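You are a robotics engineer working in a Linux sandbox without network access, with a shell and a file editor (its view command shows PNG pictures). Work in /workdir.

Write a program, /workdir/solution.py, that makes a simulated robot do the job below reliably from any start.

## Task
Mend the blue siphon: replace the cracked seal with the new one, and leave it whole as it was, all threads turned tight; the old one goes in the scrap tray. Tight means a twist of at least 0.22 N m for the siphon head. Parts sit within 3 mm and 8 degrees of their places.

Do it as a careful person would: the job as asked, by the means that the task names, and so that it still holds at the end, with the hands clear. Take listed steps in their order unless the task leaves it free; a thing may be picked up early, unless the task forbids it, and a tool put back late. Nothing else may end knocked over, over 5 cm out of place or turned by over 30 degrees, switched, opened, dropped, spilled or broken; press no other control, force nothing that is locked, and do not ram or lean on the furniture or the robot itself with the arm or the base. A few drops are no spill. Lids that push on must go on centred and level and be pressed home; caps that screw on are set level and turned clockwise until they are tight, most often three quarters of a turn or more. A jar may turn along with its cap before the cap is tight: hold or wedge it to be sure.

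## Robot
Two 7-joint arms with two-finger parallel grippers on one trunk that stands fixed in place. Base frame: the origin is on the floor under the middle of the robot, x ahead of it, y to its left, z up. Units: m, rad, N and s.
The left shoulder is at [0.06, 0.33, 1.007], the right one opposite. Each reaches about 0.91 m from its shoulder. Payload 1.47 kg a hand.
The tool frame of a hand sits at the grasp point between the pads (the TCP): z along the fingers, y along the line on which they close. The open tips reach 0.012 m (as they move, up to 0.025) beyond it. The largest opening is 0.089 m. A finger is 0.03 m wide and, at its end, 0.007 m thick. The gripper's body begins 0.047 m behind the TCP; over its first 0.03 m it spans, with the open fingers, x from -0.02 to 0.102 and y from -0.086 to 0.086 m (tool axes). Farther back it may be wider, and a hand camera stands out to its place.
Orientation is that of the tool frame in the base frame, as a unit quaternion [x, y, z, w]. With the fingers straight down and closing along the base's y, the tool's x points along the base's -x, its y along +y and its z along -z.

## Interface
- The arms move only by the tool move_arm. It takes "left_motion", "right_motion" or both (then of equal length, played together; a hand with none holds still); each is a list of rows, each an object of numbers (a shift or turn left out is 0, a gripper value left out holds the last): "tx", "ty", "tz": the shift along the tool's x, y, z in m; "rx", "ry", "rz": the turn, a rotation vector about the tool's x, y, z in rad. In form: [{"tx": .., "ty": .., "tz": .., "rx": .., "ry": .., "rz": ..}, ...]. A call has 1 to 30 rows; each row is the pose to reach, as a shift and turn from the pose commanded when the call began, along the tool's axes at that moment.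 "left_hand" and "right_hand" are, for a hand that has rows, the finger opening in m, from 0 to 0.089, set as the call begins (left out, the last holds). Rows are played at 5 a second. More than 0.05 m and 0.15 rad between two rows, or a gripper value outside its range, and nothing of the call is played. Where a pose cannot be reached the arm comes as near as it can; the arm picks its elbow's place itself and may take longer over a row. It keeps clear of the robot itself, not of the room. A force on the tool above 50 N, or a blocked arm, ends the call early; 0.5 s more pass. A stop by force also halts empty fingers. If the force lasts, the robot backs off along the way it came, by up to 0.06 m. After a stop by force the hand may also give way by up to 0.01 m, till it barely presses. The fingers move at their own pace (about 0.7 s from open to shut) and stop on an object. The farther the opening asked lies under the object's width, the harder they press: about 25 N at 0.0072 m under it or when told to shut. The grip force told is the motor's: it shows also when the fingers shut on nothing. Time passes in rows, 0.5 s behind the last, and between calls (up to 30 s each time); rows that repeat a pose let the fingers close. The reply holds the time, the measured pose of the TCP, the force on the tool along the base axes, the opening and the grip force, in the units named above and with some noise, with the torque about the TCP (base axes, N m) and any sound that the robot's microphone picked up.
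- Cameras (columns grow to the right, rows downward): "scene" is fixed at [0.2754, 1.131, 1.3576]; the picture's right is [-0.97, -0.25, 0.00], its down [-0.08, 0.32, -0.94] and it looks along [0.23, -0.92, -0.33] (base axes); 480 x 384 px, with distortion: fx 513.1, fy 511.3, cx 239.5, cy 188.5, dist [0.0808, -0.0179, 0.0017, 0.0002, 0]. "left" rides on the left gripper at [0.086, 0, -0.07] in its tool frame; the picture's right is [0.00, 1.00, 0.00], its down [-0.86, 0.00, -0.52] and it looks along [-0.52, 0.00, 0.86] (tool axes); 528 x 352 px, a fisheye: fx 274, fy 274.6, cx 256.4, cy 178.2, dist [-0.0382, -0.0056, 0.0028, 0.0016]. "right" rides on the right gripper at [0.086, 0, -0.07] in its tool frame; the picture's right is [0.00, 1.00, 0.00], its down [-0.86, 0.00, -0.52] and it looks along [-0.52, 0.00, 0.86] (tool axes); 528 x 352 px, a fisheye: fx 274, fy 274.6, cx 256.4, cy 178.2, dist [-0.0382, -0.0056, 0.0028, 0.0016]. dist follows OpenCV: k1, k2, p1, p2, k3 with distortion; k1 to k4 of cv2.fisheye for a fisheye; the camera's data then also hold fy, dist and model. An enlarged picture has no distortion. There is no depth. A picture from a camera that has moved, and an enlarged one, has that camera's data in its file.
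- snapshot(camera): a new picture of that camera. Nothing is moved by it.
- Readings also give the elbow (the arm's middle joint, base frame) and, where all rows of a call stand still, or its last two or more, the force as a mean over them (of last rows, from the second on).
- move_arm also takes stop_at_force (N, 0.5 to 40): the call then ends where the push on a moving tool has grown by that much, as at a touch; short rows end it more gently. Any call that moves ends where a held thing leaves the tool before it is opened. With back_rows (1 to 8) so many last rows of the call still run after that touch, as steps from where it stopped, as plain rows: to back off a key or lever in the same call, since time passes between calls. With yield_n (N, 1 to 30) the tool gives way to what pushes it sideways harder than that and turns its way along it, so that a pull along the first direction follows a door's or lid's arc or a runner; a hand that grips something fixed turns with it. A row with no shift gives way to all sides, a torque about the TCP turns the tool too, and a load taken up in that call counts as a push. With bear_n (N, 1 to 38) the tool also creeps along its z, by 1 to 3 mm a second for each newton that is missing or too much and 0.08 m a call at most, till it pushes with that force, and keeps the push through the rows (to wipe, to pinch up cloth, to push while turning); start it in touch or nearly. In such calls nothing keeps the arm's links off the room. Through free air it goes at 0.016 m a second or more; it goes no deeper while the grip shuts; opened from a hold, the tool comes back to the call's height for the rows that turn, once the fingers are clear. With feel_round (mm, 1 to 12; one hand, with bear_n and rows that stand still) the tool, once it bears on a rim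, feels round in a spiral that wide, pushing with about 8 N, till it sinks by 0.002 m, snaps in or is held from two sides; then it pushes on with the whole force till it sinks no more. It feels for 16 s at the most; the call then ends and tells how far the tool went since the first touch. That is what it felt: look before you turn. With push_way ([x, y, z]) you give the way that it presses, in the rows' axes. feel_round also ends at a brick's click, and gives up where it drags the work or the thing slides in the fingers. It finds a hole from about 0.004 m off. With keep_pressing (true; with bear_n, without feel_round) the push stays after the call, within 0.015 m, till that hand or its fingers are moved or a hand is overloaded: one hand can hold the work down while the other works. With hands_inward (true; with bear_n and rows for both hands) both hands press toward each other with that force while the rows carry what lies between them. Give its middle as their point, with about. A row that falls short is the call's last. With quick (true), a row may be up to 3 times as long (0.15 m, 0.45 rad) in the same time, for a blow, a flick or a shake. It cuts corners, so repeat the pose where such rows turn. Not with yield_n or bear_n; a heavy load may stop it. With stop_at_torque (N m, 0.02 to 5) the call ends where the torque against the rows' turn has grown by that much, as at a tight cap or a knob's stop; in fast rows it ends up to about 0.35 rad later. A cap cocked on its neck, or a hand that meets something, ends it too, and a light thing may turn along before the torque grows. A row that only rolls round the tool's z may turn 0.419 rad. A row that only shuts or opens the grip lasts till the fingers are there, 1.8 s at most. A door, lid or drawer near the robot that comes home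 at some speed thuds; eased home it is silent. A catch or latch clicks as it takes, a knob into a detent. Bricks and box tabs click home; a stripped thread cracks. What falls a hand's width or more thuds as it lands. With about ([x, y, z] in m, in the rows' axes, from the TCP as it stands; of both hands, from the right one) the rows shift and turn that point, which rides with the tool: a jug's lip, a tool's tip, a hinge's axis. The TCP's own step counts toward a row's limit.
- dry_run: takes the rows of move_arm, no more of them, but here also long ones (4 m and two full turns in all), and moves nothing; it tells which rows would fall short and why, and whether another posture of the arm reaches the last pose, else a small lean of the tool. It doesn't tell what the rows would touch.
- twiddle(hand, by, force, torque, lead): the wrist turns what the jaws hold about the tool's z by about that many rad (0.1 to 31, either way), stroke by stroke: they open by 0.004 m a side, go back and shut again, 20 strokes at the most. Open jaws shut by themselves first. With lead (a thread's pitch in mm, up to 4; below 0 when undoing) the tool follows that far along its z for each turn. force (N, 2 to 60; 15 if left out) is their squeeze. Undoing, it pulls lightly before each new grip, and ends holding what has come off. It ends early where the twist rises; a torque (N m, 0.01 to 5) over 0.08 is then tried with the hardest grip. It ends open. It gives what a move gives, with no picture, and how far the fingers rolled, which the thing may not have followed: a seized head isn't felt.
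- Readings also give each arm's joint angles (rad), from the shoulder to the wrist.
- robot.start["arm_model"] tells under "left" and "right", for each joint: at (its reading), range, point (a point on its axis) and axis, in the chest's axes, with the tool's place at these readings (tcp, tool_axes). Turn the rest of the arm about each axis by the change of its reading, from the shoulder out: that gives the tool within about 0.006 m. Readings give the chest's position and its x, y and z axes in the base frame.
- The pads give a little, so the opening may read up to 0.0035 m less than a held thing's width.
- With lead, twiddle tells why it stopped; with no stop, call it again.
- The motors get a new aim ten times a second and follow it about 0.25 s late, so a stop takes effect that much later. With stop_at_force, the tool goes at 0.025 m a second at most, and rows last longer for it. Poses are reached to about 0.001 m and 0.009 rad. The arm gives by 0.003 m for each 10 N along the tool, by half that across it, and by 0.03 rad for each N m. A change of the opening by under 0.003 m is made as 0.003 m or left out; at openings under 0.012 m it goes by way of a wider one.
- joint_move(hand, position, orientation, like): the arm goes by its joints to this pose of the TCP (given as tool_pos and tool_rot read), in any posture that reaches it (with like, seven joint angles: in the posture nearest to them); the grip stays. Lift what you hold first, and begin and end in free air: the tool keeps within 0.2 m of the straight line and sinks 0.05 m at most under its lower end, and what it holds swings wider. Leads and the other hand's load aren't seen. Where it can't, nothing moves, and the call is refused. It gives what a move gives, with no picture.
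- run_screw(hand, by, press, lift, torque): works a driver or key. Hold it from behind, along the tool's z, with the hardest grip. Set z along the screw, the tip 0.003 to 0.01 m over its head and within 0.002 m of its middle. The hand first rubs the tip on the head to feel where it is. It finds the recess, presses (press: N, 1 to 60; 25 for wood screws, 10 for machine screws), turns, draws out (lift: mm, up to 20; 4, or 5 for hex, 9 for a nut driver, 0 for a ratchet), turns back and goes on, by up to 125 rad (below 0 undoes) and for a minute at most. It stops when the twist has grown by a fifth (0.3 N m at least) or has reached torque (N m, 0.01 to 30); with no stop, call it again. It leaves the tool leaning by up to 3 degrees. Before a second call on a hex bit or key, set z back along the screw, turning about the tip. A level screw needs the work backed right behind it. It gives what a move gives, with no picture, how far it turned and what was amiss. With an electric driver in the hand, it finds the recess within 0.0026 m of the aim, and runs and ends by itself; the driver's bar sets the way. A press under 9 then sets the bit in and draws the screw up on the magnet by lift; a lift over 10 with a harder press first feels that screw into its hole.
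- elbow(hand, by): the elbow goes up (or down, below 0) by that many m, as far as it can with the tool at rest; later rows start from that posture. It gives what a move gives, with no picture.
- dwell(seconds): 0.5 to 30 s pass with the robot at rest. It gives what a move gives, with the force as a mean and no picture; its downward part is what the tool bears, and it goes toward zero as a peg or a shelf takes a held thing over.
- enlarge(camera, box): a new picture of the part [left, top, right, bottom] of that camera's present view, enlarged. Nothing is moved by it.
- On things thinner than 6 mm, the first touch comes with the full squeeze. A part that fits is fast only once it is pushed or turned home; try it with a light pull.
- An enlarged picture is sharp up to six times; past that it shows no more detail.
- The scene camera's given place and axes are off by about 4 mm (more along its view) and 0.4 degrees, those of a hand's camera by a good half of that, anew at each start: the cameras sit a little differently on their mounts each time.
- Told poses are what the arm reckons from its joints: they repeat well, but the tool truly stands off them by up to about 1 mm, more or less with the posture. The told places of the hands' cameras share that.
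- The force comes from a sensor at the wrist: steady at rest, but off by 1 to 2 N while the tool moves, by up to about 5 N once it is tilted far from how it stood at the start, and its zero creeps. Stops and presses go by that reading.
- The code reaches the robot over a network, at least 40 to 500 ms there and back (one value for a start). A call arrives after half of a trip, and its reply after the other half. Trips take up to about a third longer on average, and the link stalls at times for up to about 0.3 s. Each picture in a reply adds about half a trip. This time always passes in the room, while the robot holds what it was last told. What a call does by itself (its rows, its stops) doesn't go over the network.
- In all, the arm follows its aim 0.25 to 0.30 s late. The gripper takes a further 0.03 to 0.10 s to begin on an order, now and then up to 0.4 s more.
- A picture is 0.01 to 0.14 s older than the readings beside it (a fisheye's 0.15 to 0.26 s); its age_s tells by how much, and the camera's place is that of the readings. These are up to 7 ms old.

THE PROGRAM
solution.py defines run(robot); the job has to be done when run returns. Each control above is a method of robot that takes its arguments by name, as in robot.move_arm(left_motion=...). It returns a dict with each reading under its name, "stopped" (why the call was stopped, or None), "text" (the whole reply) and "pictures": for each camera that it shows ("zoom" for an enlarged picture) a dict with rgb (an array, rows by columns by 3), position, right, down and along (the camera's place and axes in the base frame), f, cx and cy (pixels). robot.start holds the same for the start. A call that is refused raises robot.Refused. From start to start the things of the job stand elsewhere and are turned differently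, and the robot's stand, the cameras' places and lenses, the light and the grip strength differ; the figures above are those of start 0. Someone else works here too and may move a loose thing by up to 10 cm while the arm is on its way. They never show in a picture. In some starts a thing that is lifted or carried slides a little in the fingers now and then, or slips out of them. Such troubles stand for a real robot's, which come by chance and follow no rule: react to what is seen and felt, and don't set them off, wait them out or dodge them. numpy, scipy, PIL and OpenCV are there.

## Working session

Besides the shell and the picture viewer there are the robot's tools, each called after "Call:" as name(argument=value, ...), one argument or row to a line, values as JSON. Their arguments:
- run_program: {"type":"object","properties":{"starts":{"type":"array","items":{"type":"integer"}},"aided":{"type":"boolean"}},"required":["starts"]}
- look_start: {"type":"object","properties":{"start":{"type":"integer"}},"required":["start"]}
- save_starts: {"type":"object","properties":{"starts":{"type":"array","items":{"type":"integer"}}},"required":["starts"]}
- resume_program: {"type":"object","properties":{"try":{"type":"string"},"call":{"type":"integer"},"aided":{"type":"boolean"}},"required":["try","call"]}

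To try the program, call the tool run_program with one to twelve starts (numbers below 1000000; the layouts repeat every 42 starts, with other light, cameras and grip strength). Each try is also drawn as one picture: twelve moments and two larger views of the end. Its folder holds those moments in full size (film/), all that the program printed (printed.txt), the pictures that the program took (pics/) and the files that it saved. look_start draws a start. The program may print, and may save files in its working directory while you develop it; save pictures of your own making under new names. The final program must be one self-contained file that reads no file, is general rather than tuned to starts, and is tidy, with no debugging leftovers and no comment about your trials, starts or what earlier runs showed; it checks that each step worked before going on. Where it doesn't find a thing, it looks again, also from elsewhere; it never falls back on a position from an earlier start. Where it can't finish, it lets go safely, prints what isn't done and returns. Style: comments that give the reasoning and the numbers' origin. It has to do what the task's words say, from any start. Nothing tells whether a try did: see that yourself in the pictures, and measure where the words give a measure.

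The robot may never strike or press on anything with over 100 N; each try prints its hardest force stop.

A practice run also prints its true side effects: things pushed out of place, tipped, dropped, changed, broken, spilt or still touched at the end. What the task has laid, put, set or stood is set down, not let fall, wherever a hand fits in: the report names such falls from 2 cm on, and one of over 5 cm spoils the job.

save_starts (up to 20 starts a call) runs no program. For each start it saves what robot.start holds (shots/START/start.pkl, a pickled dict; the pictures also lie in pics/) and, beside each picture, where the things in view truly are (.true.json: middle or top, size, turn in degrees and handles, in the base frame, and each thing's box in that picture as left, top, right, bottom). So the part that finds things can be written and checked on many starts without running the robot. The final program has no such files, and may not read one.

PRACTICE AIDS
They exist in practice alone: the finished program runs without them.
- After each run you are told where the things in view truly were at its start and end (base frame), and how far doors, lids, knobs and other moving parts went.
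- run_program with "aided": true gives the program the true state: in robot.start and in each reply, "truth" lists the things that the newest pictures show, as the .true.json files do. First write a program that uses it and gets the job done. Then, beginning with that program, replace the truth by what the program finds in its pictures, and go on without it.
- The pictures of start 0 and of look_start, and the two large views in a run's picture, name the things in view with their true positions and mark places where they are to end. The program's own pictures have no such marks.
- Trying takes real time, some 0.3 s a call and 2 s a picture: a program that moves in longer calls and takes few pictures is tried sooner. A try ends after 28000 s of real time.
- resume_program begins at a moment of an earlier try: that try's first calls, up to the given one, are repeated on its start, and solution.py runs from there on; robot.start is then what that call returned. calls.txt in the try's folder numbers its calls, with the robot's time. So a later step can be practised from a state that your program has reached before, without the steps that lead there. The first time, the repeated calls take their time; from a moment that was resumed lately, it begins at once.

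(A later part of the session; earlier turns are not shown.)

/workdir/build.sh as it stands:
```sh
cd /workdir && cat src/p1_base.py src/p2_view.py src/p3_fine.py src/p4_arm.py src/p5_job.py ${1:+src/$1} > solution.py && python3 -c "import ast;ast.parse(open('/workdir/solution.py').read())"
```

```bash
cd /workdir && sed -n 1,440p src/p5_job.py
```

```text
# ---------------------------------------------------------------------------------------------------------
# The work place: where things are, and how the hands get about among them
# ---------------------------------------------------------------------------------------------------------
# A part is carried with the opening asked this far under its width: 16 N on metal, 6 N on rubber. Fingers
# asked to shut farther would snap after a part that slips, and shoot it away like a cherry stone.
PINCH = 0.003
CLAMP = 0.01            # the full force, for turning the head and holding the flask against that
HOVER = 0.04            # the hand stops this far above a grip or a set-down
BITE = 0.004            # the finger tips reach this far past a part's band: 0.002 short of what it sits in
# Where a thing lies in the tool frame when it is measured: 13 degrees off straight below the camera, which is
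# as near as the picture's edge allows. A wrong height then shifts the result by under a quarter of itself.
SIGHT = np.array([0.055, 0.0, 0.065])


def has_heading(part, lie):
    """Whether the part, as it lies, has to be gripped at certain yaws only."""
    return part is HEAD or abs(lie.axes[2, 2]) < np.cos(8 * DEG)


def grip_heading(part, lie):
    """The hand's yaw, up to half turns, at which the fingers close square to the part's axis.

    They go between lever and spout of a standing head. One that is upside down is gripped across those, so
    that tilting the hand lays it on its side.
    """
    if part is HEAD and not fallen(lie):
        return yaw_of(lie.axes)
    if part is HEAD and lie.axes[2, 2] < np.cos(155 * DEG):
        return yaw_of(lie.axes) + np.pi / 2
    return bearing(lie.axes[:, 2])


def handle(part, lie):
    """The point at which the part is gripped, and its width there: a fallen head's collar, clear of the spout."""
    if part is HEAD and fallen(lie):
        return lie.place(0.01 * UP), 0.0505
    return middle(part, lie), part.width


def endwise(axis):
    """Whether the fingers close along a part whose axis in the tool frame is this."""
    return abs(axis[1]) > 0.7


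def grip_pose(part, lie, yaw, tilt):
    """The pose that has the part's handle between the finger tips, with their lower corner clear."""
    along, (band, width) = tool_axes(yaw, tilt)[:, 2], handle(part, lie)
    tips = band + BITE * along
    lowest = band[2] - BITE
    if not lie.upright and band[2] < TABLE + 0.1:
        lowest = floor_of(part, lie) + 0.001
    tips[2] = max(tips[2], lowest + 0.015 * abs(np.sin(tilt)))      # a finger is 0.03 wide
    return Pose(tips - tip_length(width) * along, yaw, tilt)


class Bench:
    def __init__(self, robot):
        self.robot = robot
        self.arms = [Arm(robot, "left"), Arm(robot, "right")]
        self.lies = {}              # by thing; a part in a hand has none
        self.stack = [NECK, OLD_SEAL, VALVE, HEAD]      # what is home in the flask, from the bottom up
        self.dish = None
        self.bare = None            # the cells of FIELD where nothing stands
        self.board = None
        self.failed_grips = []      # place and yaw of each

    @property
    def flask(self):
        return self.lies[NECK].foot[:2]

    def survey(self):
        """Find flask, tray and new seal roughly: in the first pictures, else in more from other places."""
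        views = [View(picture) for picture in self.robot.start["pictures"].values()]
        for x, y in ((None, None), (0.42, 0.3), (0.33, 0.36), (0.52, 0.22)):
            if x:
                views = [View(self.robot.snapshot(camera="scene")["pictures"]["scene"])]
                for arm in self.arms:
                    pos = np.array([x, y * arm.sign, 1.22])
                    arm.go(arm.within_reach(Pose(pos, arm.wound(pos, bearing([0.7 - x, -y * arm.sign])), 0.0)))
                    views.append(arm.snapshot())
            flask = spot_flask(views)
            if flask is None:
                continue
            self.bare = bare_table(views, flask)
            tray, self.dish = spot_tray(views, self.bare), spot_new_seal(views, self.bare)
            if tray is not None and self.dish is not None:
                self.board = spot_board(self.bare)
                self.lies = {thing: resting(thing, flask, thing.seat) for thing in self.stack}
                self.lies[TRAY] = resting(TRAY, tray, TABLE)
                self.lies[NEW_SEAL] = resting(NEW_SEAL, self.dish, LINER, dish_yaw(views, self.dish))
                return
        raise Unfinished("the siphon, the new seal or the scrap tray is nowhere to be seen")

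    def support(self, point):
        """What a part at this point is on."""
        if point[2] > TABLE + 0.1:
            return "flask"
        if apart(point, self.lies[TRAY].foot) < 0.05:
            return "tray"
        return "dish" if apart(point, self.dish) < 0.04 else "table"

    def on_table(self, xy, margin):
        """Whether the place is on the table, and in front of the board, which has drawings of all the parts."""
        near = np.linalg.norm(FIELD - xy, axis=-1) < margin
        return (near & (inland(self.bare) > 0) & (FIELD[..., 0] < self.board)).any()

    def columns(self, *skipped):
        """What the hands have to keep clear of."""
        things = [("table", Column(np.zeros(2), 2.0, 0.0, TABLE)),
                  ("tray", Column(self.lies[TRAY].foot[:2], TRAY.radius, TABLE, TABLE + TRAY.top)),
                  ("dish", Column(self.dish, 0.061, TABLE, TABLE + 0.012))]
        things += [("flask", Column(self.flask, radius, TABLE, TABLE + top))
                   for radius, top in ((0.044, 0.1), (0.033, 0.117), (0.022, 0.178))]
        for part in (HEAD, VALVE, OLD_SEAL, NEW_SEAL):
            if part in self.lies:
                lie = self.lies[part]
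                heights = lie.place(part.corners())[:, 2]
                things.append((part, Column(middle(part, lie)[:2], part.radius, heights.min(), heights.max())))
                if part is HEAD:        # the dome, the lever and the spout
                    things += [(part, Column(lie.place([x, 0, 0.05])[:2], 0.012 if x else 0.025,
                                             heights.min() + 0.02 * lie.upright, heights.max()))
                               for x in (0.0, -0.05, -0.033, 0.033, 0.05)]
        return [column for name, column in things if name not in skipped]

    # Getting about ---------------------------------------------------------------------------------------

    def cross(self, arm, goal):
        """Go to a pose: straight if the way is clear, else up, across and down, no higher than needed."""
        balls, columns, start = arm.balls(), self.columns(), arm.pose
        # A load goes up and down straight, clear of whatever stands round its place.
        for level in (max if arm.load else min)(start.pos[2], goal.pos[2]) + np.arange(0, 0.4, 0.01):
            # Turning a hand that is tilted far would flip its wrist over, so it tilts only at the ends.
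            corners = [arm.within_reach(Pose(at(end.pos, max(level, end.pos[2])), end.yaw, min(end.tilt, 20 * DEG)))
                       for end in (start, goal)]
            way = [arm.within_reach(between(*corners, share)) for share in np.linspace(0, 1, 30)]
            if clearance(way, balls, columns, self.board).min() > 0.015:
                break
        detours = [corner for corner, end in zip(corners, (start, goal))
                   if np.linalg.norm(corner.pos - end.pos) > 0.004 or corner.tilt < end.tilt]
        for leg in detours + [goal]:
            stopped = arm.go(leg, step=0.025 if arm.load else 0.04)
            if stopped:
                return stopped
        return None

    def travel(self, arm, goal):
        """Arrive at a pose with room left in the joints."""
        start = arm.pose
        stopped = self.cross(arm, goal)
        if stopped == FELL_SHORT or arm.twisted:
            for pose in (arm.pose, start, self.rest_pose(arm)):
                # At this height a load that sinks by 0.05 in the swing still passes over the siphon.
                if not self.cross(arm, arm.within_reach(Pose(at(pose.pos, 1.13), pose.yaw, 0.0))):
                    with suppress(self.robot.Refused):
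                        arm.untwist()
                        break
            stopped = self.cross(arm, goal)
        if stopped:
            raise Unfinished(f"the {arm.side} arm was stopped on its way: {stopped}")

    @staticmethod
    def rest_pose(arm):
        """Out of the other hand's way, with the camera toward the work."""
        pos = np.array([0.31, 0.40 * arm.sign, 1.15])
        return Pose(pos, arm.wound(pos, -55 * DEG * arm.sign), 0.0)

    def parked(self, arm):
        return apart(arm.pose.pos, self.rest_pose(arm).pos) < 0.01

    def park(self, arm):
        if not self.parked(arm):
            self.travel(arm, self.rest_pose(arm))

    def other(self, arm):
        return self.arms[arm is self.arms[0]]

    def stances(self, arm, part, lie, tilt, yaws=None):
        """Pairs of cost and pose, the best first, with which this arm can hold the part as it lies."""
        band = middle(part, lie)
        if yaws is None:
            yaws = np.arange(*arm.yaw_range(band), 10 * DEG)
        if not len(yaws):
            return []
        poses = [grip_pose(part, lie, yaw, tilt) for yaw in yaws]
        touched = [part, self.support(band), "table"] + (self.stack if self.support(band) == "flask" else [])
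        body = clearance(poses, hand_balls(part.gape, tips=False), self.columns(part), self.board)
        # The tips may come closer than the body: they go down by feel, and the columns round off square things.
        tips = clearance(poses, hand_balls(part.gape), self.columns(*touched), self.board)
        slack = np.array([min(arm.slack(pose), arm.slack(raised(pose, HOVER))) for pose in poses])
        # A centimetre less room or reach than is comfortable weighs as much as a whole turn of the wrist.
        cost = (100 * np.maximum(0.03 - np.minimum(body, tips), 0) + 100 * np.maximum(0.02 - slack, 0)
                + np.abs(np.array(yaws) - arm.pose.yaw) / (2 * np.pi))
        # A grip that has failed here before comes after all others.
        for xy, yaw in self.failed_grips:
            cost += 100 * (apart(xy, band) < 0.01) * (np.abs(np.sin(np.array(yaws) - yaw)) < 0.3)
        return [(cost[i], poses[i]) for i in np.argsort(cost) if body[i] > 0.003 and slack[i] > 0.006]

    # Measuring -------------------------------------------------------------------------------------------

    def look_poses(self, arm, point, yaw, radius):
        """The poses that have the point on the line of SIGHT, from as near as there is room, yaw's first."""
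        balls, columns = arm.balls(), self.columns()
        low, high = arm.yaw_range(point, 15 * DEG)
        yaws = sorted(np.arange(low + (yaw - low) % (10 * DEG), high, 10 * DEG), key=lambda y: abs(y - yaw))
        best = []
        # A tilted hand reaches farther. At SIGHT itself, the picture's edge lies 0.045 from the point.
        for tilt, distance in product((0, 13, 26, 39), (1.0, 1.4, 1.8, 2.2)):
            sight = CAMERA + distance * max(1.0, radius / 0.045) * (SIGHT - CAMERA)
            poses = [Pose(point - tool_axes(y, tilt * DEG) @ sight, y, tilt * DEG) for y in yaws]
            gaps = clearance(poses, balls, columns, self.board)
            poses = [pose for pose, gap in zip(poses, gaps) if gap > 0.012 and arm.slack(pose) > 0.006]
            best = max(best, poses, key=len)
            if len(best) > 4:
                break
        return best

    def look(self, arm, thing, guess, pose):
        """From this pose: the view, and the thing's lie in it or None."""
        self.travel(arm, pose)
        view = arm.close_up(guess.place(thing.top * UP), 0.075 if thing is HEAD else thing.radius + 0.025)
        return view, recognise(view, thing, guess, 0.035 if thing is HEAD else 0.025)

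    def calibrate(self, arm, thing, guess, poses):
        """Find how far the camera is off its told place, from two sides of a thing of known height."""
        pair = max(((a, b) for a in poses for b in poses),
                   key=lambda pair: abs(wrap(pair[0].yaw - pair[1].yaw)) - 0.1 * abs(pair[1].yaw - poses[0].yaw)
                   - 0.05 * abs(pair[0].yaw - arm.pose.yaw))
        axes, feet = [], []
        for pose in pair:
            lie = self.look(arm, thing, guess, pose)[1]
            if lie is None or not lie.upright:
                return
            axes.append(arm.axes)
            feet.append(lie.foot)
        # The error turns with the hand while the thing stays: feet[i] + axes[i] @ error is the same twice.
        error = np.linalg.solve(np.vstack([(axes[0] - axes[1])[:2], axes[0][2] + axes[1][2]]),
                                np.r_[(feet[1] - feet[0])[:2], 2 * guess.foot[2] - feet[0][2] - feet[1][2]])
        if np.linalg.norm(error) < 0.012:           # any more, and the thing was moved in between
            arm.camera_error = error

    def measure(self, arm, thing, guess, yaw):
        """The thing's lie, if it is near the guess, else None."""
        for _ in range(4):
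            poses = self.look_poses(arm, guess.place(thing.top * UP), yaw, thing.radius)
            if not poses:
                return None
            view, lie = self.look(arm, thing, guess, poses[0])
            if guess.upright and not (lie and lie.upright):
                # Glare or a shadow's edge can spoil one view, so a second one from the side decides.
                side = min(poses, key=lambda pose: abs(abs(pose.yaw - poses[0].yaw) - np.pi / 2))
                second = self.look(arm, thing, guess, side)
                view, lie = second if second[1] else (view, lie)
            if lie is None:
                return None
            lie = levelled(view, thing, lie, floor_of(thing, guess))
            centred = apart(middle(thing, lie), middle(thing, guess)) < 0.008
            if arm.camera_error is None and lie.upright and len(poses) > 4:
                self.calibrate(arm, thing, lie, self.look_poses(arm, lie.place(thing.top * UP), yaw, thing.radius))
            elif centred:
                break
            guess = lie
        return lie

    def scan(self, arm, thing, xy, floor, yaw):
        """The likeliest lies of the thing, up to three, that a wide look around xy shows."""
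        point = at(xy, floor + thing.top)
        poses = self.look_poses(arm, point, yaw, 0.1)
        if not poses:
            return []
        self.travel(arm, poses[0])
        view = arm.close_up(point, 0.13 + thing.radius)
        lies = [resting(thing, xy, floor, yaw * DEG) for yaw in thing.yaws]
        lies += [lie for lean, roll in thing.rests if lean >= 90 for lie in all_round(thing, xy, floor, lean, roll)]
        found = []
        for score, lie in match(view, thing.shape, lies, 0.12, count=3):
            xy = middle(thing, lie)[:2]
            if score > 0.4 and self.on_table(xy, 0.02) and all(apart(xy, other.foot) > 0.025 for other in found):
                if floor < TABLE + 0.1 and thing.rests:     # the table's paint round it tells what it lies on
                    ring = at(xy + (thing.radius + 0.009) * heading(np.arange(0, 360, 10) * DEG).T, TABLE)
                    floor = TABLE if view.share("table", ring[None]).mean() > 0.25 else LINER
                found.append(resting(thing, xy, floor))
        return found[:3]

    def guesses(self, arm, thing, yaw):
        """Where to look for a thing: at its place, around that from two sides, then in a ring of fields."""
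        last = self.lies[thing]
        yield last
        xy, floor = middle(thing, last)[:2], floor_of(thing, last)
        fields = [(xy, floor, 0.0), (xy, floor, np.pi)]
        if thing is not NECK:
            fields += [(xy, TABLE, 0.0), (xy, TABLE, np.pi)] * bool(floor > TABLE + 0.1)
            fields += [(xy + 0.17 * heading(angle), TABLE, 0.0) for angle in np.arange(0, 360, 60) * DEG]
        for centre, floor, turn in fields:
            if self.on_table(centre, 0.07):
                yield from self.scan(arm, thing, centre, floor, arm.wound(at(centre, 0), yaw + turn))

    def find(self, arm, thing, yaw=None):
        """Bring the thing's lie up to date, also where it has been moved or has fallen."""
        yaw = arm.pose.yaw if yaw is None else yaw
        for guess in self.guesses(arm, thing, yaw):
            lie = self.measure(arm, thing, guess, yaw)
            if lie is not None:
                self.lies[thing] = lie
                if thing is NEW_SEAL and abs(lie.foot[2] - LINER) < 0.001 and self.support(lie.foot) == "table":
                    self.dish = lie.foot[:2]        # the dish has been moved with the seal in it
                return lie
        raise Unfinished(f"the {thing.name} is nowhere to be seen")

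    def shift_flask(self, by):
        for thing in self.stack:
            self.lies[thing] = self.lies[thing].shifted(at(by, 0.0))

    def find_flask(self, arm, yaw=None):
        """Follow the flask by the uppermost thing that is home in it. Each keeps its own place in its play."""
        while True:
            thing = self.stack[-1]
            before = self.lies[thing]
            lie = self.find(arm, thing, yaw)
            if lie.upright and abs(lie.foot[2] - before.foot[2]) < 0.001:
                self.shift_flask(lie.foot - before.foot)
                self.lies[thing] = lie
                return
            self.stack.pop()

    def free_spot(self, arm, part, tilt, yaws):
        """Where on the table this arm can set its load down with room all round."""
        room = cv2.distanceTransform(self.bare.astype(np.uint8), cv2.DIST_L2, 5) * CELL
        for column in self.columns("table"):
            room = np.minimum(room, np.linalg.norm(FIELD - column.xy, axis=-1) - column.radius)
        # Room counts up to what the open fingers take. A part that slips may bounce and roll, so the way to the
        # table's edge counts too, and so does lying beyond 0.62, up to where a hand reaches at any tilt that
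        # righting takes. Among equals the shorter way from the flask wins.
        far = np.linalg.norm(FIELD - arm.shoulder[:2], axis=-1)
        score = (np.minimum(room, part.gape / 2 + 0.045) + 0.3 * np.minimum(inland(self.bare), 0.2)
                 - 0.4 * np.maximum(far - 0.62, 0) - 0.1 * np.linalg.norm(FIELD - self.flask, axis=-1))
        score[room < part.gape / 2 + 0.015] = -1
        options = []
        while len(options) < 6 and score.max() > -1:
            xy, best = peak(score, FIELD)
            score[np.linalg.norm(FIELD - xy, axis=-1) < 0.02] = -1
            stances = self.stances(arm, part, resting(part, xy, TABLE), tilt, yaws(at(xy, TABLE)))
            options += [(cost - 100 * best, xy, pose.yaw) for cost, pose in stances[:1]]
        if not options:
            raise Unfinished(f"there is no free spot on the table for the {part.name}")
        return min(options, key=lambda option: option[0])[1:]


# ---------------------------------------------------------------------------------------------------------
# The job
# ---------------------------------------------------------------------------------------------------------
def righting_tilt(axis):
    """The hand's tilt at which a part stands upright whose axis in the tool frame is this."""
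    return np.arctan2(axis[0], -axis[2])


def table_tilt(axis):
    """The nearest to that at which the camera (below -25 degrees) and the wrist (over 55) stay off the table."""
    return 0.0 if endwise(axis) else np.clip(righting_tilt(axis), -25 * DEG, 55 * DEG)


class Job(Bench):
    def __init__(self, robot):
        super().__init__(robot)
        self.turner = self.holder = None
        self.holding = False        # the holder is at the flask
        self.first_yaw = None       # of the head, as it was found
        self.undone = 0.0           # how far the head is turned back from tight
        self.tight = False          # the head is back on, and tight

    # Taking ----------------------------------------------------------------------------------------------

    @staticmethod
    def grip_yaws(arm, part, lie):
        """The yaws at which the part can be gripped, a small one that lies flat also endwise; None for any."""
        if not has_heading(part, lie):
            return None
        low, high = arm.yaw_range(lie.foot, 12 * DEG)
        step = np.pi if part is HEAD or abs(lie.axes[2, 2]) > 0.3 else np.pi / 2
        return np.arange(low + (grip_heading(part, lie) - low) % step, high, step)

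    def choose_hand(self, part, goal):
        """Pairs of arm and pose, the best first, to take the part so that it can be set down at its goal."""
        lie = self.lies[part]
        target = {"flask": resting(part, self.flask, part.seat), "tray": resting(part, self.lies[TRAY].foot, LINER)}
        tilts = (0, 4, -4, 8, -8, 12, -12, 16, -16, 24, 32) if lie.upright else (0, 12, -12, 20, -20, 25, -25)
        options = []
        for arm in self.arms:
            for tilt in np.array(tilts) * DEG:
                ends = self.stances(arm, part, target[goal], tilt)[:1] if goal in target else [(0.0, None)]
                for cost, pose in self.stances(arm, part, lie, tilt, self.grip_yaws(arm, part, lie))[:4] * len(ends):
                    cost += ends[0][0] + abs(tilt) / (4 * DEG) + 1.5 * self.parked(arm)
                    axis = tool_axes(pose.yaw, tilt).T @ lie.axes[:, 2]
                    if endwise(axis):       # this only gets it away from something that it has rolled against
                        cost += 70
                    elif goal == "table":   # any lean that the hand can't take out may topple the part again
                        cost += abs(righting_tilt(axis) - table_tilt(axis)) / (2 * DEG)
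                    options.append((cost, arm, pose))
        return [option[1:] for option in sorted(options, key=lambda option: option[0])]

    def hover(self, arm, pose, least):
        """The lowest place over the pose at which the hand is clear of everything. From there it goes by feel."""
        poses = [arm.within_reach(raised(pose, height)) for height in np.arange(least, 0.16, 0.01)]
        gaps = clearance(poses, arm.balls(), self.columns(), self.board)
        return next((above for above, gap in zip(poses, gaps) if gap > 0.01), poses[-1])

    def close_on(self, arm, part, pose, squeeze):
        """From above, go down round the part and grip it. Where that fails, go back up."""
        hover, lie = arm.pose, self.lies[part]
        width = part.corners()[:, 2].max() if endwise(arm.axes.T @ lie.axes[:, 2]) else handle(part, lie)[1]
        # A stop at force takes effect 0.25 s late, so the rows are short.
        if not (arm.go(raised(pose, HOVER / 2), step=0.005, stop_at_force=6)
                or arm.go(pose, step=0.005, stop_at_force=6)):
            arm.fingers(width - squeeze)
            if not arm.gripping:
                arm.fingers(arm.opening - PINCH)
            if arm.gripping and abs(arm.width - width) < 0.005:
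                return True
            arm.fingers(part.gape)
        self.failed_grips.append((middle(part, lie), pose.yaw))
        arm.go(hover, step=0.01)
        return False

    def take(self, arm, part, pose):
        """Measure the part and lift it, with about this pose. False if it isn't as it was thought to be."""
        self.park(self.other(arm))
        if arm.opening != part.gape:
            arm.fingers(part.gape)
        for again in (False, True):
            before = self.lies[part]
            if part in self.stack:
                self.find_flask(arm, pose.yaw)
            elif self.check(arm, part, pose.yaw):
                return False
            lie = self.lies[part]
            turn = wrap(grip_heading(part, lie) - grip_heading(part, before)) * has_heading(part, lie)
            if (apart(lie.foot, before.foot) > (0.003 if again else 0.02) or lie.upright != before.upright
                    or abs(turn) > 10 * DEG):
                return False
            pose = grip_pose(part, lie, pose.yaw + turn, pose.tilt)
            self.travel(arm, self.hover(arm, pose, HOVER + (0.02 if part is HEAD else 0.0)))
```

```bash
cd /workdir && sed -n 441,880p src/p5_job.py; cat src/hooks.py src/x_drop.py
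```

```text
            # It may have been moved while the hand was on its way. If it doesn't show here, but is measured at
            # the same place again, then it was glare that hid it.
            if again or self.still_there(arm, part):
                break
        if not self.close_on(arm, part, pose, PINCH):
            return False
        self.lift(arm, part)
        return True

    def still_there(self, arm, part):
        lie = self.lies[part]
        score, seen = match(arm.close_up(middle(part, lie), part.radius + 0.03), part.shape, [lie], 0.015)[0]
        return score > 0.4 and apart(seen.foot, lie.foot) < 0.006

    def lift(self, arm, part):
        """Draw the gripped part straight up, slowly for as long as it is inside another."""
        arm.hold(part, self.lies.pop(part))
        if part in self.stack:
            self.stack.remove(part)
        start = arm.pose
        arm.go(raised(start, 0.012), step=0.003, free=False)
        arm.go(raised(start, HOVER + 0.005), step=0.01)

    def recover(self):
        """After a slip: get the hands clear, and find out where and how the part has come to lie."""
        arm = next(arm for arm in self.arms if arm.load)
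        part, xy = arm.load, middle(arm.load, arm.carried())[:2]
        arm.load = None
        arm.go(arm.within_reach(raised(arm.pose, 0.05)), step=0.01)
        arm.fingers(part.gape)
        floor = {"table": TABLE}.get(self.support(at(xy, TABLE)), LINER)
        if apart(xy, self.flask) < 0.03:
            floor = part.seat + (LOOSE if part is HEAD else 0.0)
        self.lies[part] = resting(part, xy, floor)
        self.let_flask_go()
        self.check(arm, part)

    # Setting down ----------------------------------------------------------------------------------------

    @staticmethod
    def set_pose(arm, xy, floor, yaw, tilt):
        """The pose that has the load's band over xy and its lowest corner on the floor."""
        axes = tool_axes(yaw, tilt)
        lie = Lie(axes @ arm.grip.foot, axes @ arm.grip.axes)
        return Pose(at(xy[:2] - middle(arm.load, lie)[:2], floor - floor_of(arm.load, lie)), yaw, tilt)

    def lower(self, arm, pose):
        """Lower the load until it touches. Returns how far above the pose that was; NaN if it never did."""
        # The head's foot has to pass over the valve, which stands 0.036 above it.
        self.travel(arm, raised(pose, HOVER + (0.025 if arm.load is HEAD else 0.0)))
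        stopped = (arm.go(raised(pose, 0.025), step=0.005, stop_at_force=4)
                   or arm.go(raised(pose, 0.011), step=0.003, stop_at_force=4)
                   or arm.go(raised(pose, -0.011), step=0.001, free=False, stop_at_force=3))
        return np.nan if stopped in (None, FELL_SHORT) else arm.pos[2] - pose.pos[2]

    def insert(self, arm, yaw, tilt):
        """Bring the loaded seal or valve home. Where that fails, draw it back and return False.

        The fits have about a millimetre of play, and camera and arm are off by as much. Feeling round in touch
        would rock the flask along. So the part is lifted and tried again, each time where the opening most
        likely is, given where that was seen and where the part has been stopped so far.
        """
        part, opening = arm.load, self.lies[self.stack[-1]].foot[:2]
        pose = self.set_pose(arm, opening, part.seat, yaw, tilt)
        short = self.lower(arm, pose)
        offsets = square((0, 0), 0.004, 0.0001)
        chance = np.exp(-np.linalg.norm(offsets, axis=-1) / 0.0008)
        for _ in range(24):
            missed = arm.carried().foot[:2] - opening
            if not part.is_on_edge(short):
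                break
            chance *= 1 - 0.95 * np.exp(-(np.linalg.norm(offsets - missed, axis=-1) / 0.001)**4)
            # The blur stands for the 0.0004 by which the arm strays from its aim.
            aim = pose._replace(pos=pose.pos + at(peak(cv2.GaussianBlur(chance, (0, 0), 4), offsets)[0], 0.0))
            arm.go(raised(aim, short + 0.003))
            arm.go(raised(aim, -0.006), step=0.001, free=False, stop_at_force=3)
            short = arm.pos[2] - pose.pos[2]
        if part.is_home(short):
            return True
        arm.go(raised(arm.pose, HOVER), step=0.005)
        return False

    def let_go(self, arm, floor):
        part, lie = arm.load, arm.carried()
        arm.load = None
        self.lies[part] = resting(part, middle(part, lie), floor, yaw_of(lie.axes))
        # A seal springs back by 0.003; this opening frees it and still fits into the tray.
        arm.fingers(part.gape if part is HEAD else arm.width + 0.014)
        # The fingers draw back along themselves: after righting the head, they stand under lever and spout.
        way = -(HOVER + (0.02 if part is HEAD else 0.0)) * arm.axes[:, 2]
        arm.go(arm.pose._replace(pos=arm.pose.pos + way), step=0.01)

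    def set_aside(self, arm):
        """Stand the load on the table, as nearly upright as the hand can turn it."""
        axis = arm.grip.axes[:, 2]
        tilt = table_tilt(axis)

        def yaws(point):
            inward = np.mean(arm.yaw_range(point))
            if tilt > 30 * DEG:
                # Slantwise, since fingers in line with the forearm flip the wrist over; and the wrist, which is
                # then low and 0.2 behind the fingers, stays away from the flask.
                slants = inward + np.array([-90, -75, -60, 60, 75, 90]) * DEG
                return [yaw for yaw in slants if apart(point[:2] + 0.2 * heading(yaw), self.flask) > 0.15]
            # What will lie again is laid crosswise, where the hand can tilt either way.
            if endwise(axis):
                return inward + np.array([-20, 0, 20]) * DEG
            if abs(righting_tilt(axis) - tilt) > 20 * DEG:
                return inward + np.array([-90, 90]) * DEG
            return None

        for _ in range(3):
            xy, yaw = self.free_spot(arm, arm.load, tilt, yaws)
            if np.isfinite(self.lower(arm, self.set_pose(arm, xy, TABLE, yaw, tilt))):
                return self.let_go(arm, TABLE)
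            self.bare &= np.linalg.norm(FIELD - xy, axis=-1) > 0.03        # there is no table under it
            arm.go(raised(arm.pose, HOVER), step=0.01)
        raise Unfinished(f"the {arm.load.name} could not be set down")

    def put_in_tray(self, arm):
        tilt = arm.pose.tilt
        xy = self.find(arm, TRAY).foot
        stances = self.stances(arm, arm.load, resting(arm.load, xy, LINER), tilt)
        if stances and np.isfinite(self.lower(arm, self.set_pose(arm, xy, LINER, stances[0][1].yaw, tilt))):
            self.let_go(arm, LINER)
            self.find(arm, TRAY)        # it may have been moved while the hand was on its way
        else:
            self.set_aside(arm)

    def seating_yaw(self, arm, tilt):
        """The hand's yaw at which to bring its load home in the flask; None if it has no room or reach there."""
        seat, stances = resting(arm.load, self.flask, arm.load.seat), []
        if arm.load is NEW_SEAL:
            # The flask stands square to its head's first turn, and the seal came square to its dish.
            first = self.first_yaw + SNAG / 2 - yaw_of(tool_axes(0.0, tilt) @ arm.grip.axes)
            low, high = arm.yaw_range(seat.foot)
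            stances = self.stances(arm, arm.load, seat, tilt, np.arange(low + (first - low) % SNAG, high, SNAG))
        stances = stances or self.stances(arm, arm.load, seat, tilt)
        return stances[0][1].yaw if stances else None

    def put_in_flask(self, arm):
        part, tilt = arm.load, righting_tilt(arm.grip.axes[:, 2])
        yaw = self.seating_yaw(arm, tilt)
        if yaw is not None:
            self.find_flask(arm, yaw)
            yaw = self.seating_yaw(arm, tilt)
        if yaw is not None and self.is_next(part) and self.insert(arm, yaw, tilt):
            self.let_go(arm, part.seat)
        else:
            self.set_aside(arm)

    def is_next(self, part):
        """Whether the flask holds just what belongs under this part."""
        return self.stack + [part] == MENDED[:len(self.stack) + 1]

    def rests_on(self, part):
        return self.support(middle(part, self.lies[part]))

    def check(self, arm, part, yaw=None):
        """Look at a loose part. True if it turns out to be home in the flask."""
        lie = self.find(arm, part, yaw)
        # Upright and within its play of the opening's middle, a seal or valve can only be in that opening.
        if (part is not HEAD and self.is_next(part) and lie.upright and self.rests_on(part) == "flask"
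                and apart(lie.foot, self.lies[self.stack[-1]].foot) < 0.003):
            self.stack.append(part)
        return part in self.stack

    def move(self, part, goal):
        """One try at bringing a loose part to its goal: "table", "tray" or "flask"."""
        # Only what stands upright is gripped truly enough to go into the flask.
        if goal == "flask" and not self.lies[part].upright:
            goal = "table"
        options = self.choose_hand(part, goal)
        if not options:         # then it is set aside first, where there is more room
            goal, options = "table", self.choose_hand(part, "table")
        if not options:
            raise Unfinished(f"neither hand has the reach and the room to move the {part.name}")
        arm, pose = options[0]
        if self.take(arm, part, pose):
            {"table": self.set_aside, "tray": self.put_in_tray, "flask": self.put_in_flask}[goal](arm)
            self.check(arm, part)

    # Holding the flask -----------------------------------------------------------------------------------

    def neck_pose(self, yaw, back=0.0):
        # 0.003 short of the axis, the camera under the hand stays 0.005 off the flask's body.
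        return Pose(at(self.flask - (0.003 + back) * heading(yaw), NECK_GRIP), yaw, -90 * DEG)

    def holding_yaw(self):
        """The bearing along which the holder reaches for the neck: from its own side, clear of the rest."""
        holder = self.holder
        straight = bearing(at(self.flask, 0) - holder.shoulder)
        options = []
        for swing in np.arange(30, 91, 5) * DEG:
            yaw = holder.wound(at(self.flask, 0), straight - holder.sign * swing)
            way = [self.neck_pose(yaw, back) for back in np.arange(0, 0.13, 0.02)]
            gap = clearance(way, hand_balls(0.075), self.columns("flask", "table", *self.stack), self.board).min()
            if gap > 0 and holder.slack(way[0]) > 0.01:
                options.append((100 * max(0.015 - gap, 0) + 100 * max(0.05 - holder.slack(way[0]), 0)
                                + abs(swing - 55 * DEG) + 3 * max(abs(wrap(yaw)) - 75 * DEG, 0), yaw))
        if not options:
            raise Unfinished("there is no way to the flask's neck for the holding hand")
        return min(options)[1]

    def hold_flask(self, look_yaw=None):
        """The holder grips the neck; the turner's camera guides it and then measures the held flask."""
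        holder = self.holder
        self.park(holder)
        self.find_flask(self.turner, look_yaw)
        for _ in range(3):
            yaw, before = self.holding_yaw(), self.flask
            self.holding = True
            stopped = (holder.go(raised(self.neck_pose(yaw, 0.2), 0.08), opening=0.075)
                       or holder.go(self.neck_pose(yaw, 0.09)))
            self.find_flask(self.turner, look_yaw)
            if not (stopped or apart(before, self.flask) > 0.02 or holder.go(self.neck_pose(yaw, 0.07))
                    or holder.go(self.neck_pose(yaw), step=0.005, stop_at_force=5)):
                holder.fingers(NECK_WIDTH - CLAMP)
                if abs(holder.width - NECK_WIDTH) < 0.005:
                    self.find_flask(self.turner, look_yaw)
                    return
            self.let_flask_go()
            self.find_flask(self.turner, look_yaw)
        raise Unfinished("the flask's neck could not be gripped")

    def let_flask_go(self):
        if not self.holding:
            return
        holder, start = self.holder, self.holder.pose
        self.holding = False
        holder.fingers(0.075)
        back = at(-heading(start.yaw), 0.0)
        holder.go(start._replace(pos=start.pos + 0.09 * back), step=0.02)
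        holder.go(raised(start._replace(pos=start.pos + 0.2 * back), 0.08))
        holder.go(self.rest_pose(holder))

    # The thread ------------------------------------------------------------------------------------------

    def turn_head(self, turn):
        """Note that the head has turned, anticlockwise above 0, and followed its thread."""
        lie = self.lies[HEAD]
        self.undone += turn
        self.lies[HEAD] = resting(HEAD, lie.foot, HEAD.seat + LOOSE * np.clip(self.undone / THREAD, 0, 1),
                                  yaw_of(lie.axes) + turn)

    def grip_head(self, which):
        """Grip the head on the flask, at the lowest (0) or the highest (-1) yaw that suits."""
        turner = self.turner
        for _ in range(3):
            lie = self.lies[HEAD]
            pose = grip_pose(HEAD, lie, self.grip_yaws(turner, HEAD, lie)[which], 0.0)
            turner.go(raised(pose, 0.06)._replace(yaw=turner.pose.yaw))
            turner.go(raised(pose, 0.06))
            if self.close_on(turner, HEAD, pose, CLAMP):
                return
            self.find_flask(turner)
        raise Unfinished("the head could not be gripped")

    def stroke(self, turn, **options):
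        """Turn the gripped head, following the thread. Returns why the stroke stopped early, or None."""
        turner, start = self.turner, self.turner.pose
        rise = LOOSE * (np.clip((self.undone + turn) / THREAD, 0, 1) - np.clip(self.undone / THREAD, 0, 1))
        stopped = turner.go(Pose(start.pos + rise * UP, start.yaw + turn, 0.0), free=False, **options)
        self.turn_head(turner.pose.yaw - start.yaw)
        return stopped

    def leave_head(self):
        self.turner.fingers(HEAD.gape)
        self.turner.go(raised(self.turner.pose, 0.06), step=0.02)

    def watch_head(self):
        """See by the lever how far the head has really turned: while it is tight, it may slip in the fingers."""
        lie = self.lies[HEAD]
        view = self.turner.close_up(lie.place(HEAD.top * UP), 0.07)
        lies = [resting(HEAD, lie.foot, lie.foot[2], yaw_of(lie.axes) + slip * DEG) for slip in range(-90, 91, 10)]
        share, seen = settle(view, HEAD.face, match(view, HEAD.face, lies, 0.005)[0][1], SLIDE, SPIN)
        if share > 0.3:
            self.turn_head(wrap(yaw_of(seen.axes) - yaw_of(lie.axes)))

    def take_head_off(self):
        turner = self.turner
        self.park(self.holder)
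        turner.fingers(HEAD.gape)
        self.hold_flask()
        if self.first_yaw is None:
            self.first_yaw = yaw_of(self.lies[HEAD].axes)
        high = turner.yaw_range(at(self.flask, 0), 12 * DEG)[1]
        for _ in range(14):         # a stroke is half a turn or more, so this is twice the thread
< truncated lines 289-312 >
... turn = self.first_yaw + THREAD - yaw_of(lie.axes)
        low, high = turner.yaw_range(at(self.flask, 0), 12 * DEG)
        yaws = [yaw + np.array([0, -15, 15]) * DEG for yaw in self.grip_yaws(turner, HEAD, lie)]
        stances = [(cost + 3 * abs(np.sin(pose.yaw - yaw_of(lie.axes))), pose) for cost, pose in
                   self.stances(turner, HEAD, lie, 0.0, np.concatenate(yaws))
                   if low + 15 * DEG < turner.wound(at(self.flask, 0), pose.yaw + turn) < high - 5 * DEG]
        if not (lie.upright and stances):
            self.move(HEAD, "table")
            return False
        if not self.take(turner, HEAD, min(stances, key=lambda stance: stance[0])[1]):
            return False
        yaw = turner.wound(at(self.flask, 0), turner.pose.yaw + self.first_yaw + THREAD - yaw_of(turner.carried().axes))
        self.hold_flask(yaw)
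        if self.is_next(HEAD):
            pose = self.set_pose(turner, self.flask, HEAD.seat + LOOSE, yaw, 0.0)
            short = self.lower(turner, pose)
            # The collar has a third of a millimetre of play. Metal slides on metal, and the flask is held.
            for _ in range(3):
                if not HEAD.is_on_edge(short):
                    break
                turner.press(8, feel_round=4)
                short = turner.pos[2] - pose.pos[2]
            if HEAD.is_home(short):
                lie = turner.carried()
                self.shift_flask(lie.foot[:2] - self.flask)
                self.lies[HEAD] = resting(HEAD, self.flask, HEAD.seat + LOOSE, yaw_of(lie.axes))
                self.stack.append(HEAD)
                self.undone, turner.load = THREAD, None
                turner.fingers(HEAD.width - CLAMP)
                return True
            turner.go(raised(turner.pose, HOVER + 0.02), step=0.005)
        self.let_flask_go()
        self.set_aside(turner)
        self.find(turner, HEAD)
        return False

    def screw_head_down(self):
        """Turn the gripped head until the wrist reads TIGHT. True if that was at the thread's end."""
        turner, twist = self.turner, 0.0
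        low, first = turner.yaw_range(at(self.flask, 0), 12 * DEG)[0], turner.pose.yaw
        # The thread takes only while the head bears on it, and if it takes late, the spout ends turned.
        turner.press(5, -12 * DEG)
        self.turn_head(turner.pose.yaw - first)
        for _ in range(40):
            if turner.pose.yaw < low + 3 * DEG:
                self.leave_head()
                self.grip_head(-1)
            # The thread runs freely up to its last 28 degrees. From there on, no step is longer than would
            # take the twist 0.05 N m past TIGHT, so that neither the head nor the flask slips in the fingers.
            turn = max(self.undone - 35 * DEG, (TIGHT + 0.05 - twist) / STIFFNESS)
            stopped = self.stroke(-min(turn, turner.pose.yaw - low), stop_at_torque=1.5 * TIGHT - turner.twist)
            twist = 1.5 * TIGHT if "torque" in (stopped or "") else max(twist, turner.twist)
            if twist > TIGHT or self.undone < -2 * np.pi:       # a thread that took late ends up to a turn later
                break
        self.leave_head()
        self.let_flask_go()
        return twist > TIGHT and self.undone < 60 * DEG

    # The whole -------------------------------------------------------------------------------------------

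    def step(self):
        """Do what comes next, going by where the parts were last seen. So a step that failed is done again."""
        askew = [part for part in (HEAD, VALVE, NEW_SEAL) if part not in self.stack and self.rests_on(part) == "flask"]
        if HEAD in self.stack:
            self.take_head_off()
        elif askew:
            self.move(askew[0], "table")
        elif OLD_SEAL in self.stack and VALVE in self.stack:
            self.move(VALVE, "table")
        elif self.rests_on(OLD_SEAL) != "tray":
            self.move(OLD_SEAL, "tray")
        elif NEW_SEAL not in self.stack:
            self.move(NEW_SEAL, "flask")
        elif VALVE not in self.stack:
            self.move(VALVE, "flask")
        elif self.set_head_on():
            self.tight = self.screw_head_down()

    def mend(self):
        self.survey()
        self.turner, self.holder = sorted(self.arms, key=lambda arm: apart(arm.shoulder, self.flask))
        for _ in range(24):         # six steps where nothing goes wrong
            try:
                self.step()
            except Dropped:
                self.recover()
            if self.tight:
                for arm in self.arms:
                    self.park(arm)
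                return
        raise Unfinished("the same step keeps failing")

    def give_up(self):
        """Set down what is in the hands, let the flask go and draw back, each as far as that still works."""
        troubles = Unfinished, Dropped, self.robot.Refused
        with suppress(*troubles):
            self.let_flask_go()
        for arm in self.arms:
            with suppress(*troubles):
                if arm.load:
                    self.set_aside(arm)
                arm.fingers(HEAD.gape)
                if self.lies:
                    self.park(arm)

    def undone_steps(self):
        steps = {"the cracked seal into the scrap tray": OLD_SEAL in self.lies and self.rests_on(OLD_SEAL) == "tray",
                 "the new seal into the flask": NEW_SEAL in self.stack,
                 "the valve into the new seal": NEW_SEAL in self.stack and VALVE in self.stack,
                 "the head back on, tight": self.tight}
        return [step for step, done in steps.items() if not done]


def run(robot):
    job = Job(robot)
    try:
        job.mend()
    except (Unfinished, Dropped, robot.Refused) as trouble:
        print(f"Stopped: {trouble}.")
        job.give_up()
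    left = job.undone_steps()
    print("Not done: " + "; ".join(left) + "." if left else "The siphon is mended.")


# ======== practice only ========
import json, traceback, time
np.set_printoptions(precision=1, suppress=True, linewidth=220)
TRUE_NAME = {"head": "siphon head", "valve": "brass valve", "cracked seal": "cracked seal", "new seal": "new seal", "flask": "siphon flask", "scrap tray": "scrap tray"}
MID = {"head": .035, "valve": .0125, "cracked seal": .009, "new seal": .009, "flask": -.074, "scrap tray": .014}
class Spy:
    def __init__(s, r):
        s._r = r; s.start = r.start; s.truth = {}; s.n = 0; s.log = open("moves.txt", "w"); s.ev = open("log.txt", "w"); s.looks = []; s._note(r.start); s.fresh = []; s.Refused = r.Refused
    def _note(s, rep):
        for t in rep.get("truth", []): s.truth[t["name"]] = t
    prev = None
    def watch(s, name):
        names = ("siphon flask", "new seal", "brass valve")
        if not all(n in s.fresh for n in names[1:]) or min(s.truth[n]["centre"][2] for n in names[1:]) < 0.9: s.prev = None; return
        f, a, b = (s.truth[n] for n in names)
        now = np.array([a["yaw"] - f["yaw"], b["yaw"] - f["yaw"], a["tilt"], b["tilt"]])
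        s.inner = (a["centre"], a["tilt"], b["centre"], b["tilt"], s.n)
        if s.prev is not None and np.abs((now - s.prev + 180) % 360 - 180).max() > 3.5: s.say("KICK", now - s.prev, s.inner, s.truth.get("siphon head", {}).get("centre"))
        s.prev = now
    inner = None
    def say(s, *a):
        line = " ".join(("%.2f" % x if isinstance(x, float) else str(x)) for x in (s.n,) + a)
        s.ev.write(line + "\n"); s.ev.flush()
    def __getattr__(s, name):
        f = getattr(s._r, name)
        def g(**kw):
            rep = s.last = f(**kw); s.n += 1; s._note(rep); s.fresh = [t["name"] for t in rep.get("truth", [])]
            s.watch(name)
            if name == "move_arm":
                h = "left" if "left_motion" in kw else "right"
                R = Rotation.from_quat(rep[h + "_tool_rot"]).as_matrix()
                extra = [k for k in rep if "joints allow" not in k and not k.startswith(('left_', 'right_', 'chest', 'time', 'stopped', 'text', 'truth', 'pictures', 'arm_model', 'stops so'))]
                line = f"{s.n} t{rep['time']} {h[0]} n{len(kw[h+'_motion'])} {rep[h+'_tool_pos']} yaw {np.degrees(np.arctan2(-R[0,1],R[1,1])):.1f} tilt {np.degrees(np.arctan2(R[2,0],-R[2,2])):.1f} F{rep[h+'_contact_force']} T{rep[h+'_ft_torque']} w{rep[h+'_grip_width']} {rep[h+'_gripper_force']} q{rep[h+'_joint angles']} el{rep[h+'_elbow']} {(rep['stopped'] or '')[:200]} {[(k, rep[k]) for k in extra]}"
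                s.log.write(line + "\n"); s.log.flush()
                if extra or (rep["stopped"] and "stop_at_force" not in kw): s.say("  !", h, (rep["stopped"] or "")[:200], [(k, rep[k]) for k in extra])
            return rep
        return g
_look = Bench.look
def look(self, arm, thing, guess, pose):
    view, lie = _look(self, arm, thing, guess, pose); r = self.robot
    t = r.truth.get(TRUE_NAME[thing.name]) if TRUE_NAME[thing.name] in r.fresh else None
    r.looks.append(dict(call=r.n, side=arm.side, kind=thing.name, tag="top", guess=guess.foot.tolist(), gaxes=guess.axes.tolist(), truth=t, pos=arm.pos.tolist(), axes=arm.axes.tolist(), cam=list(map(float, view.picture["position"])), b=None if arm.camera_error is None else arm.camera_error.tolist()))
    json.dump(r.looks, open("looks.json", "w"))
    if lie is None: r.say("look", arm.side[0], thing.name, "NONE", t and (t["centre"], t.get("tilt")))
    else:
        c = lie.place(MID[thing.name] * UP)
        r.say("look", arm.side[0], thing.name, "yaw %.0f" % (arm.pose.yaw / DEG), c * 1000, "y %.1f lean %.0f" % (yaw_of(lie.axes) / DEG, np.arccos(min(lie.axes[2, 2], 1)) / DEG), "q", LASTQ[-1:], "dguess", (lie.foot - guess.foot) * 1000, *(("err", (c - t["centre"]) * 1000, t["yaw"], t.get("tilt")) if t else ()))
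    return view, lie
Bench.look = look
LASTQ = []
_settle = settle
def settle(*a):
    r = _settle(*a); LASTQ.append(round(float(r[0]), 2)); return r
def logged(cls, name, show=lambda self, res: res):
    f = getattr(cls, name)
    def g(self, *a, **k):
        res = f(self, *a, **k)
        self.robot.say(name, *[getattr(x, "name", getattr(x, "side", x if isinstance(x, str) else "")) for x in a], "->", show(self, res)); return res
    setattr(cls, name, g)
logged(Bench, "calibrate", lambda s, r: [a.camera_error if a.camera_error is None else a.camera_error * 1000 for a in s.arms])
logged(Bench, "scan", lambda s, r: [x.foot * 1000 for x in r])
logged(Job, "choose_hand", lambda s, r: r and (r[0][0].side, round(r[0][1].yaw / DEG), round(r[0][1].tilt / DEG)))
logged(Job, "take"); logged(Job, "move"); logged(Job, "recover"); logged(Job, "set_head_on"); logged(Job, "screw_head_down")
logged(Job, "lower", lambda s, r: round(float(r) * 1000, 1))
_edge = Thing.is_on_edge
SPY = []
def is_on_edge(self, short):
    SPY[0].say("  tap", round(float(short) * 1000, 1)); return _edge(self, short)
Thing.is_on_edge = is_on_edge
logged(Job, "leave_head", lambda s, r: round(s.undone / DEG))
logged(Job, "seating_yaw", lambda s, r: r and round(r / DEG))
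import pickle
THINGS = {t.name: t for t in (HEAD, VALVE, NEW_SEAL, OLD_SEAL, NECK, TRAY)}
def dump(j):
    st = dict(lies={t.name: tuple(l) for t, l in j.lies.items()}, stack=[t.name for t in j.stack], bare=np.packbits(j.bare), turner=j.turner.side,
              plain={k: getattr(j, k) for k in ("dish", "board", "first_yaw", "undone", "failed_grips")},
              arms=[dict(pose=tuple(a.pose), plain={k: getattr(a, k) for k in ("aim_pos", "aim_axes", "opening", "camera_error")}) for a in j.arms])
    pickle.dump(st, open("state_%d.pkl" % j.robot.n, "wb"))
_step = Job.step
def step(self):
    dump(self); return _step(self)
Job.step = step
_untwist = Arm.untwist
def untwist(self):
    q = self.joints
    try: _untwist(self)
    except Exception as e: self.robot.say("untwist refused", repr(e)); raise
    self.robot.say("untwist", self.side, q, "->", self.joints, (self.pos - self.pose.pos) * 1000)
Arm.untwist = untwist
def restore(robot, st):
    robot.start.setdefault("pictures", {})
    for c in ("left", "right"): robot.start["pictures"].update(robot.snapshot(camera=c)["pictures"])
    robot.start.update({k: v for k, v in robot.dwell(seconds=0.5).items() if k != "pictures"})
    j = Job(Spy(robot)); SPY.append(j.robot)
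    j.lies = {THINGS[n]: Lie(*l) for n, l in st["lies"].items()}; j.stack = [THINGS[n] for n in st["stack"]]
    j.bare = np.unpackbits(st["bare"])[:FIELD.shape[0] * FIELD.shape[1]].reshape(FIELD.shape[:2]) > 0
    j.__dict__.update(st["plain"])
    for a, s in zip(j.arms, st["arms"]): a.pose = Pose(*s["pose"]); a.__dict__.update(s["plain"])
    j.turner, j.holder = j.arms if st["turner"] == "left" else j.arms[::-1]
    return j
_mend = Job.mend
def mend(self):
    try: _mend(self)
    except Exception:
        self.robot.say(traceback.format_exc()); raise
    finally: self.robot.say("calls", self.robot.n)
Job.mend = mend
_run = run
def run(robot):
    r = Spy(robot); SPY.append(r); _run(r)
    T = r.truth
    if "new seal" in T: print("rel", (T["new seal"]["yaw"] - T["siphon flask"]["yaw"]) % 30, r.n)
def topple(j, part, up=-20, down=55):
    arm = j.turner; lie = j.find(arm, part)
    pose = j.stances(arm, part, lie, up * DEG)[0][1]
    assert j.take(arm, part, pose)
    xy, yaw = j.free_spot(arm, part, down * DEG, lambda p: np.mean(arm.yaw_range(p)) + np.array([-60, -45, 45, 60]) * DEG)
    j.lower(arm, j.set_pose(arm, np.array(xy), TABLE, yaw, down * DEG)); j.let_go(arm, TABLE); j.check(arm, part)
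    j.robot.say("=== toppled", part.name)


# ======== experiment: let parts fall from carrying height ========
RNG, TODO = [], {}
_play = Arm.play
def play(self, poses, opening=None, **options):
    part = self.load
    if part and not options and part.name in TODO and len(poses) >= 4 and poses[-1].pos[2] > 0.93 and self.pose.pos[2] < 0.86 + 0.2 * (part is OLD_SEAL) and apart(poses[-1].pos, JOB[0].flask) > 0.06:
        del TODO[part.name]
        k = int(RNG[0].integers(len(poses) // 2, len(poses)))
        _play(self, poses[:k])
        self.robot.say("=== drop", part.name, self.pos * 1000)
        try: _play(self, poses[k:], self.width + 0.003)
        except Dropped: raise
        self.fingers(self.width + 0.006)
        raise Dropped("let go")
    return _play(self, poses, opening, **options)
Arm.play = play
JOB = []
_survey = Bench.survey
def survey(self):
    JOB.append(self); RNG.append(np.random.default_rng(int(abs(self.robot.start["left_tool_pos"][0]) * 1e4)))
    TODO.update({n: 1 for n in ("head", "valve", "new seal", "cracked seal")}); _survey(self)
Bench.survey = survey
_recover = Job.recover
def recover(self):
    part = next(a.load for a in self.arms if a.load)
    try: _recover(self)
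    finally:
        t = self.robot.truth.get(TRUE_NAME[part.name], {})
        l = self.lies.get(part)
        print("drop", part.name, self.robot.n, t.get("centre"), t.get("tilt"), "| seen", l and np.round(middle(part, l) * 1000), l and round(np.arccos(np.clip(l.axes[2, 2], -1, 1)) / DEG))
Job.recover = recover
```

```bash
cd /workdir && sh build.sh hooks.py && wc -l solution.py
```

```text
1799 solution.py
```

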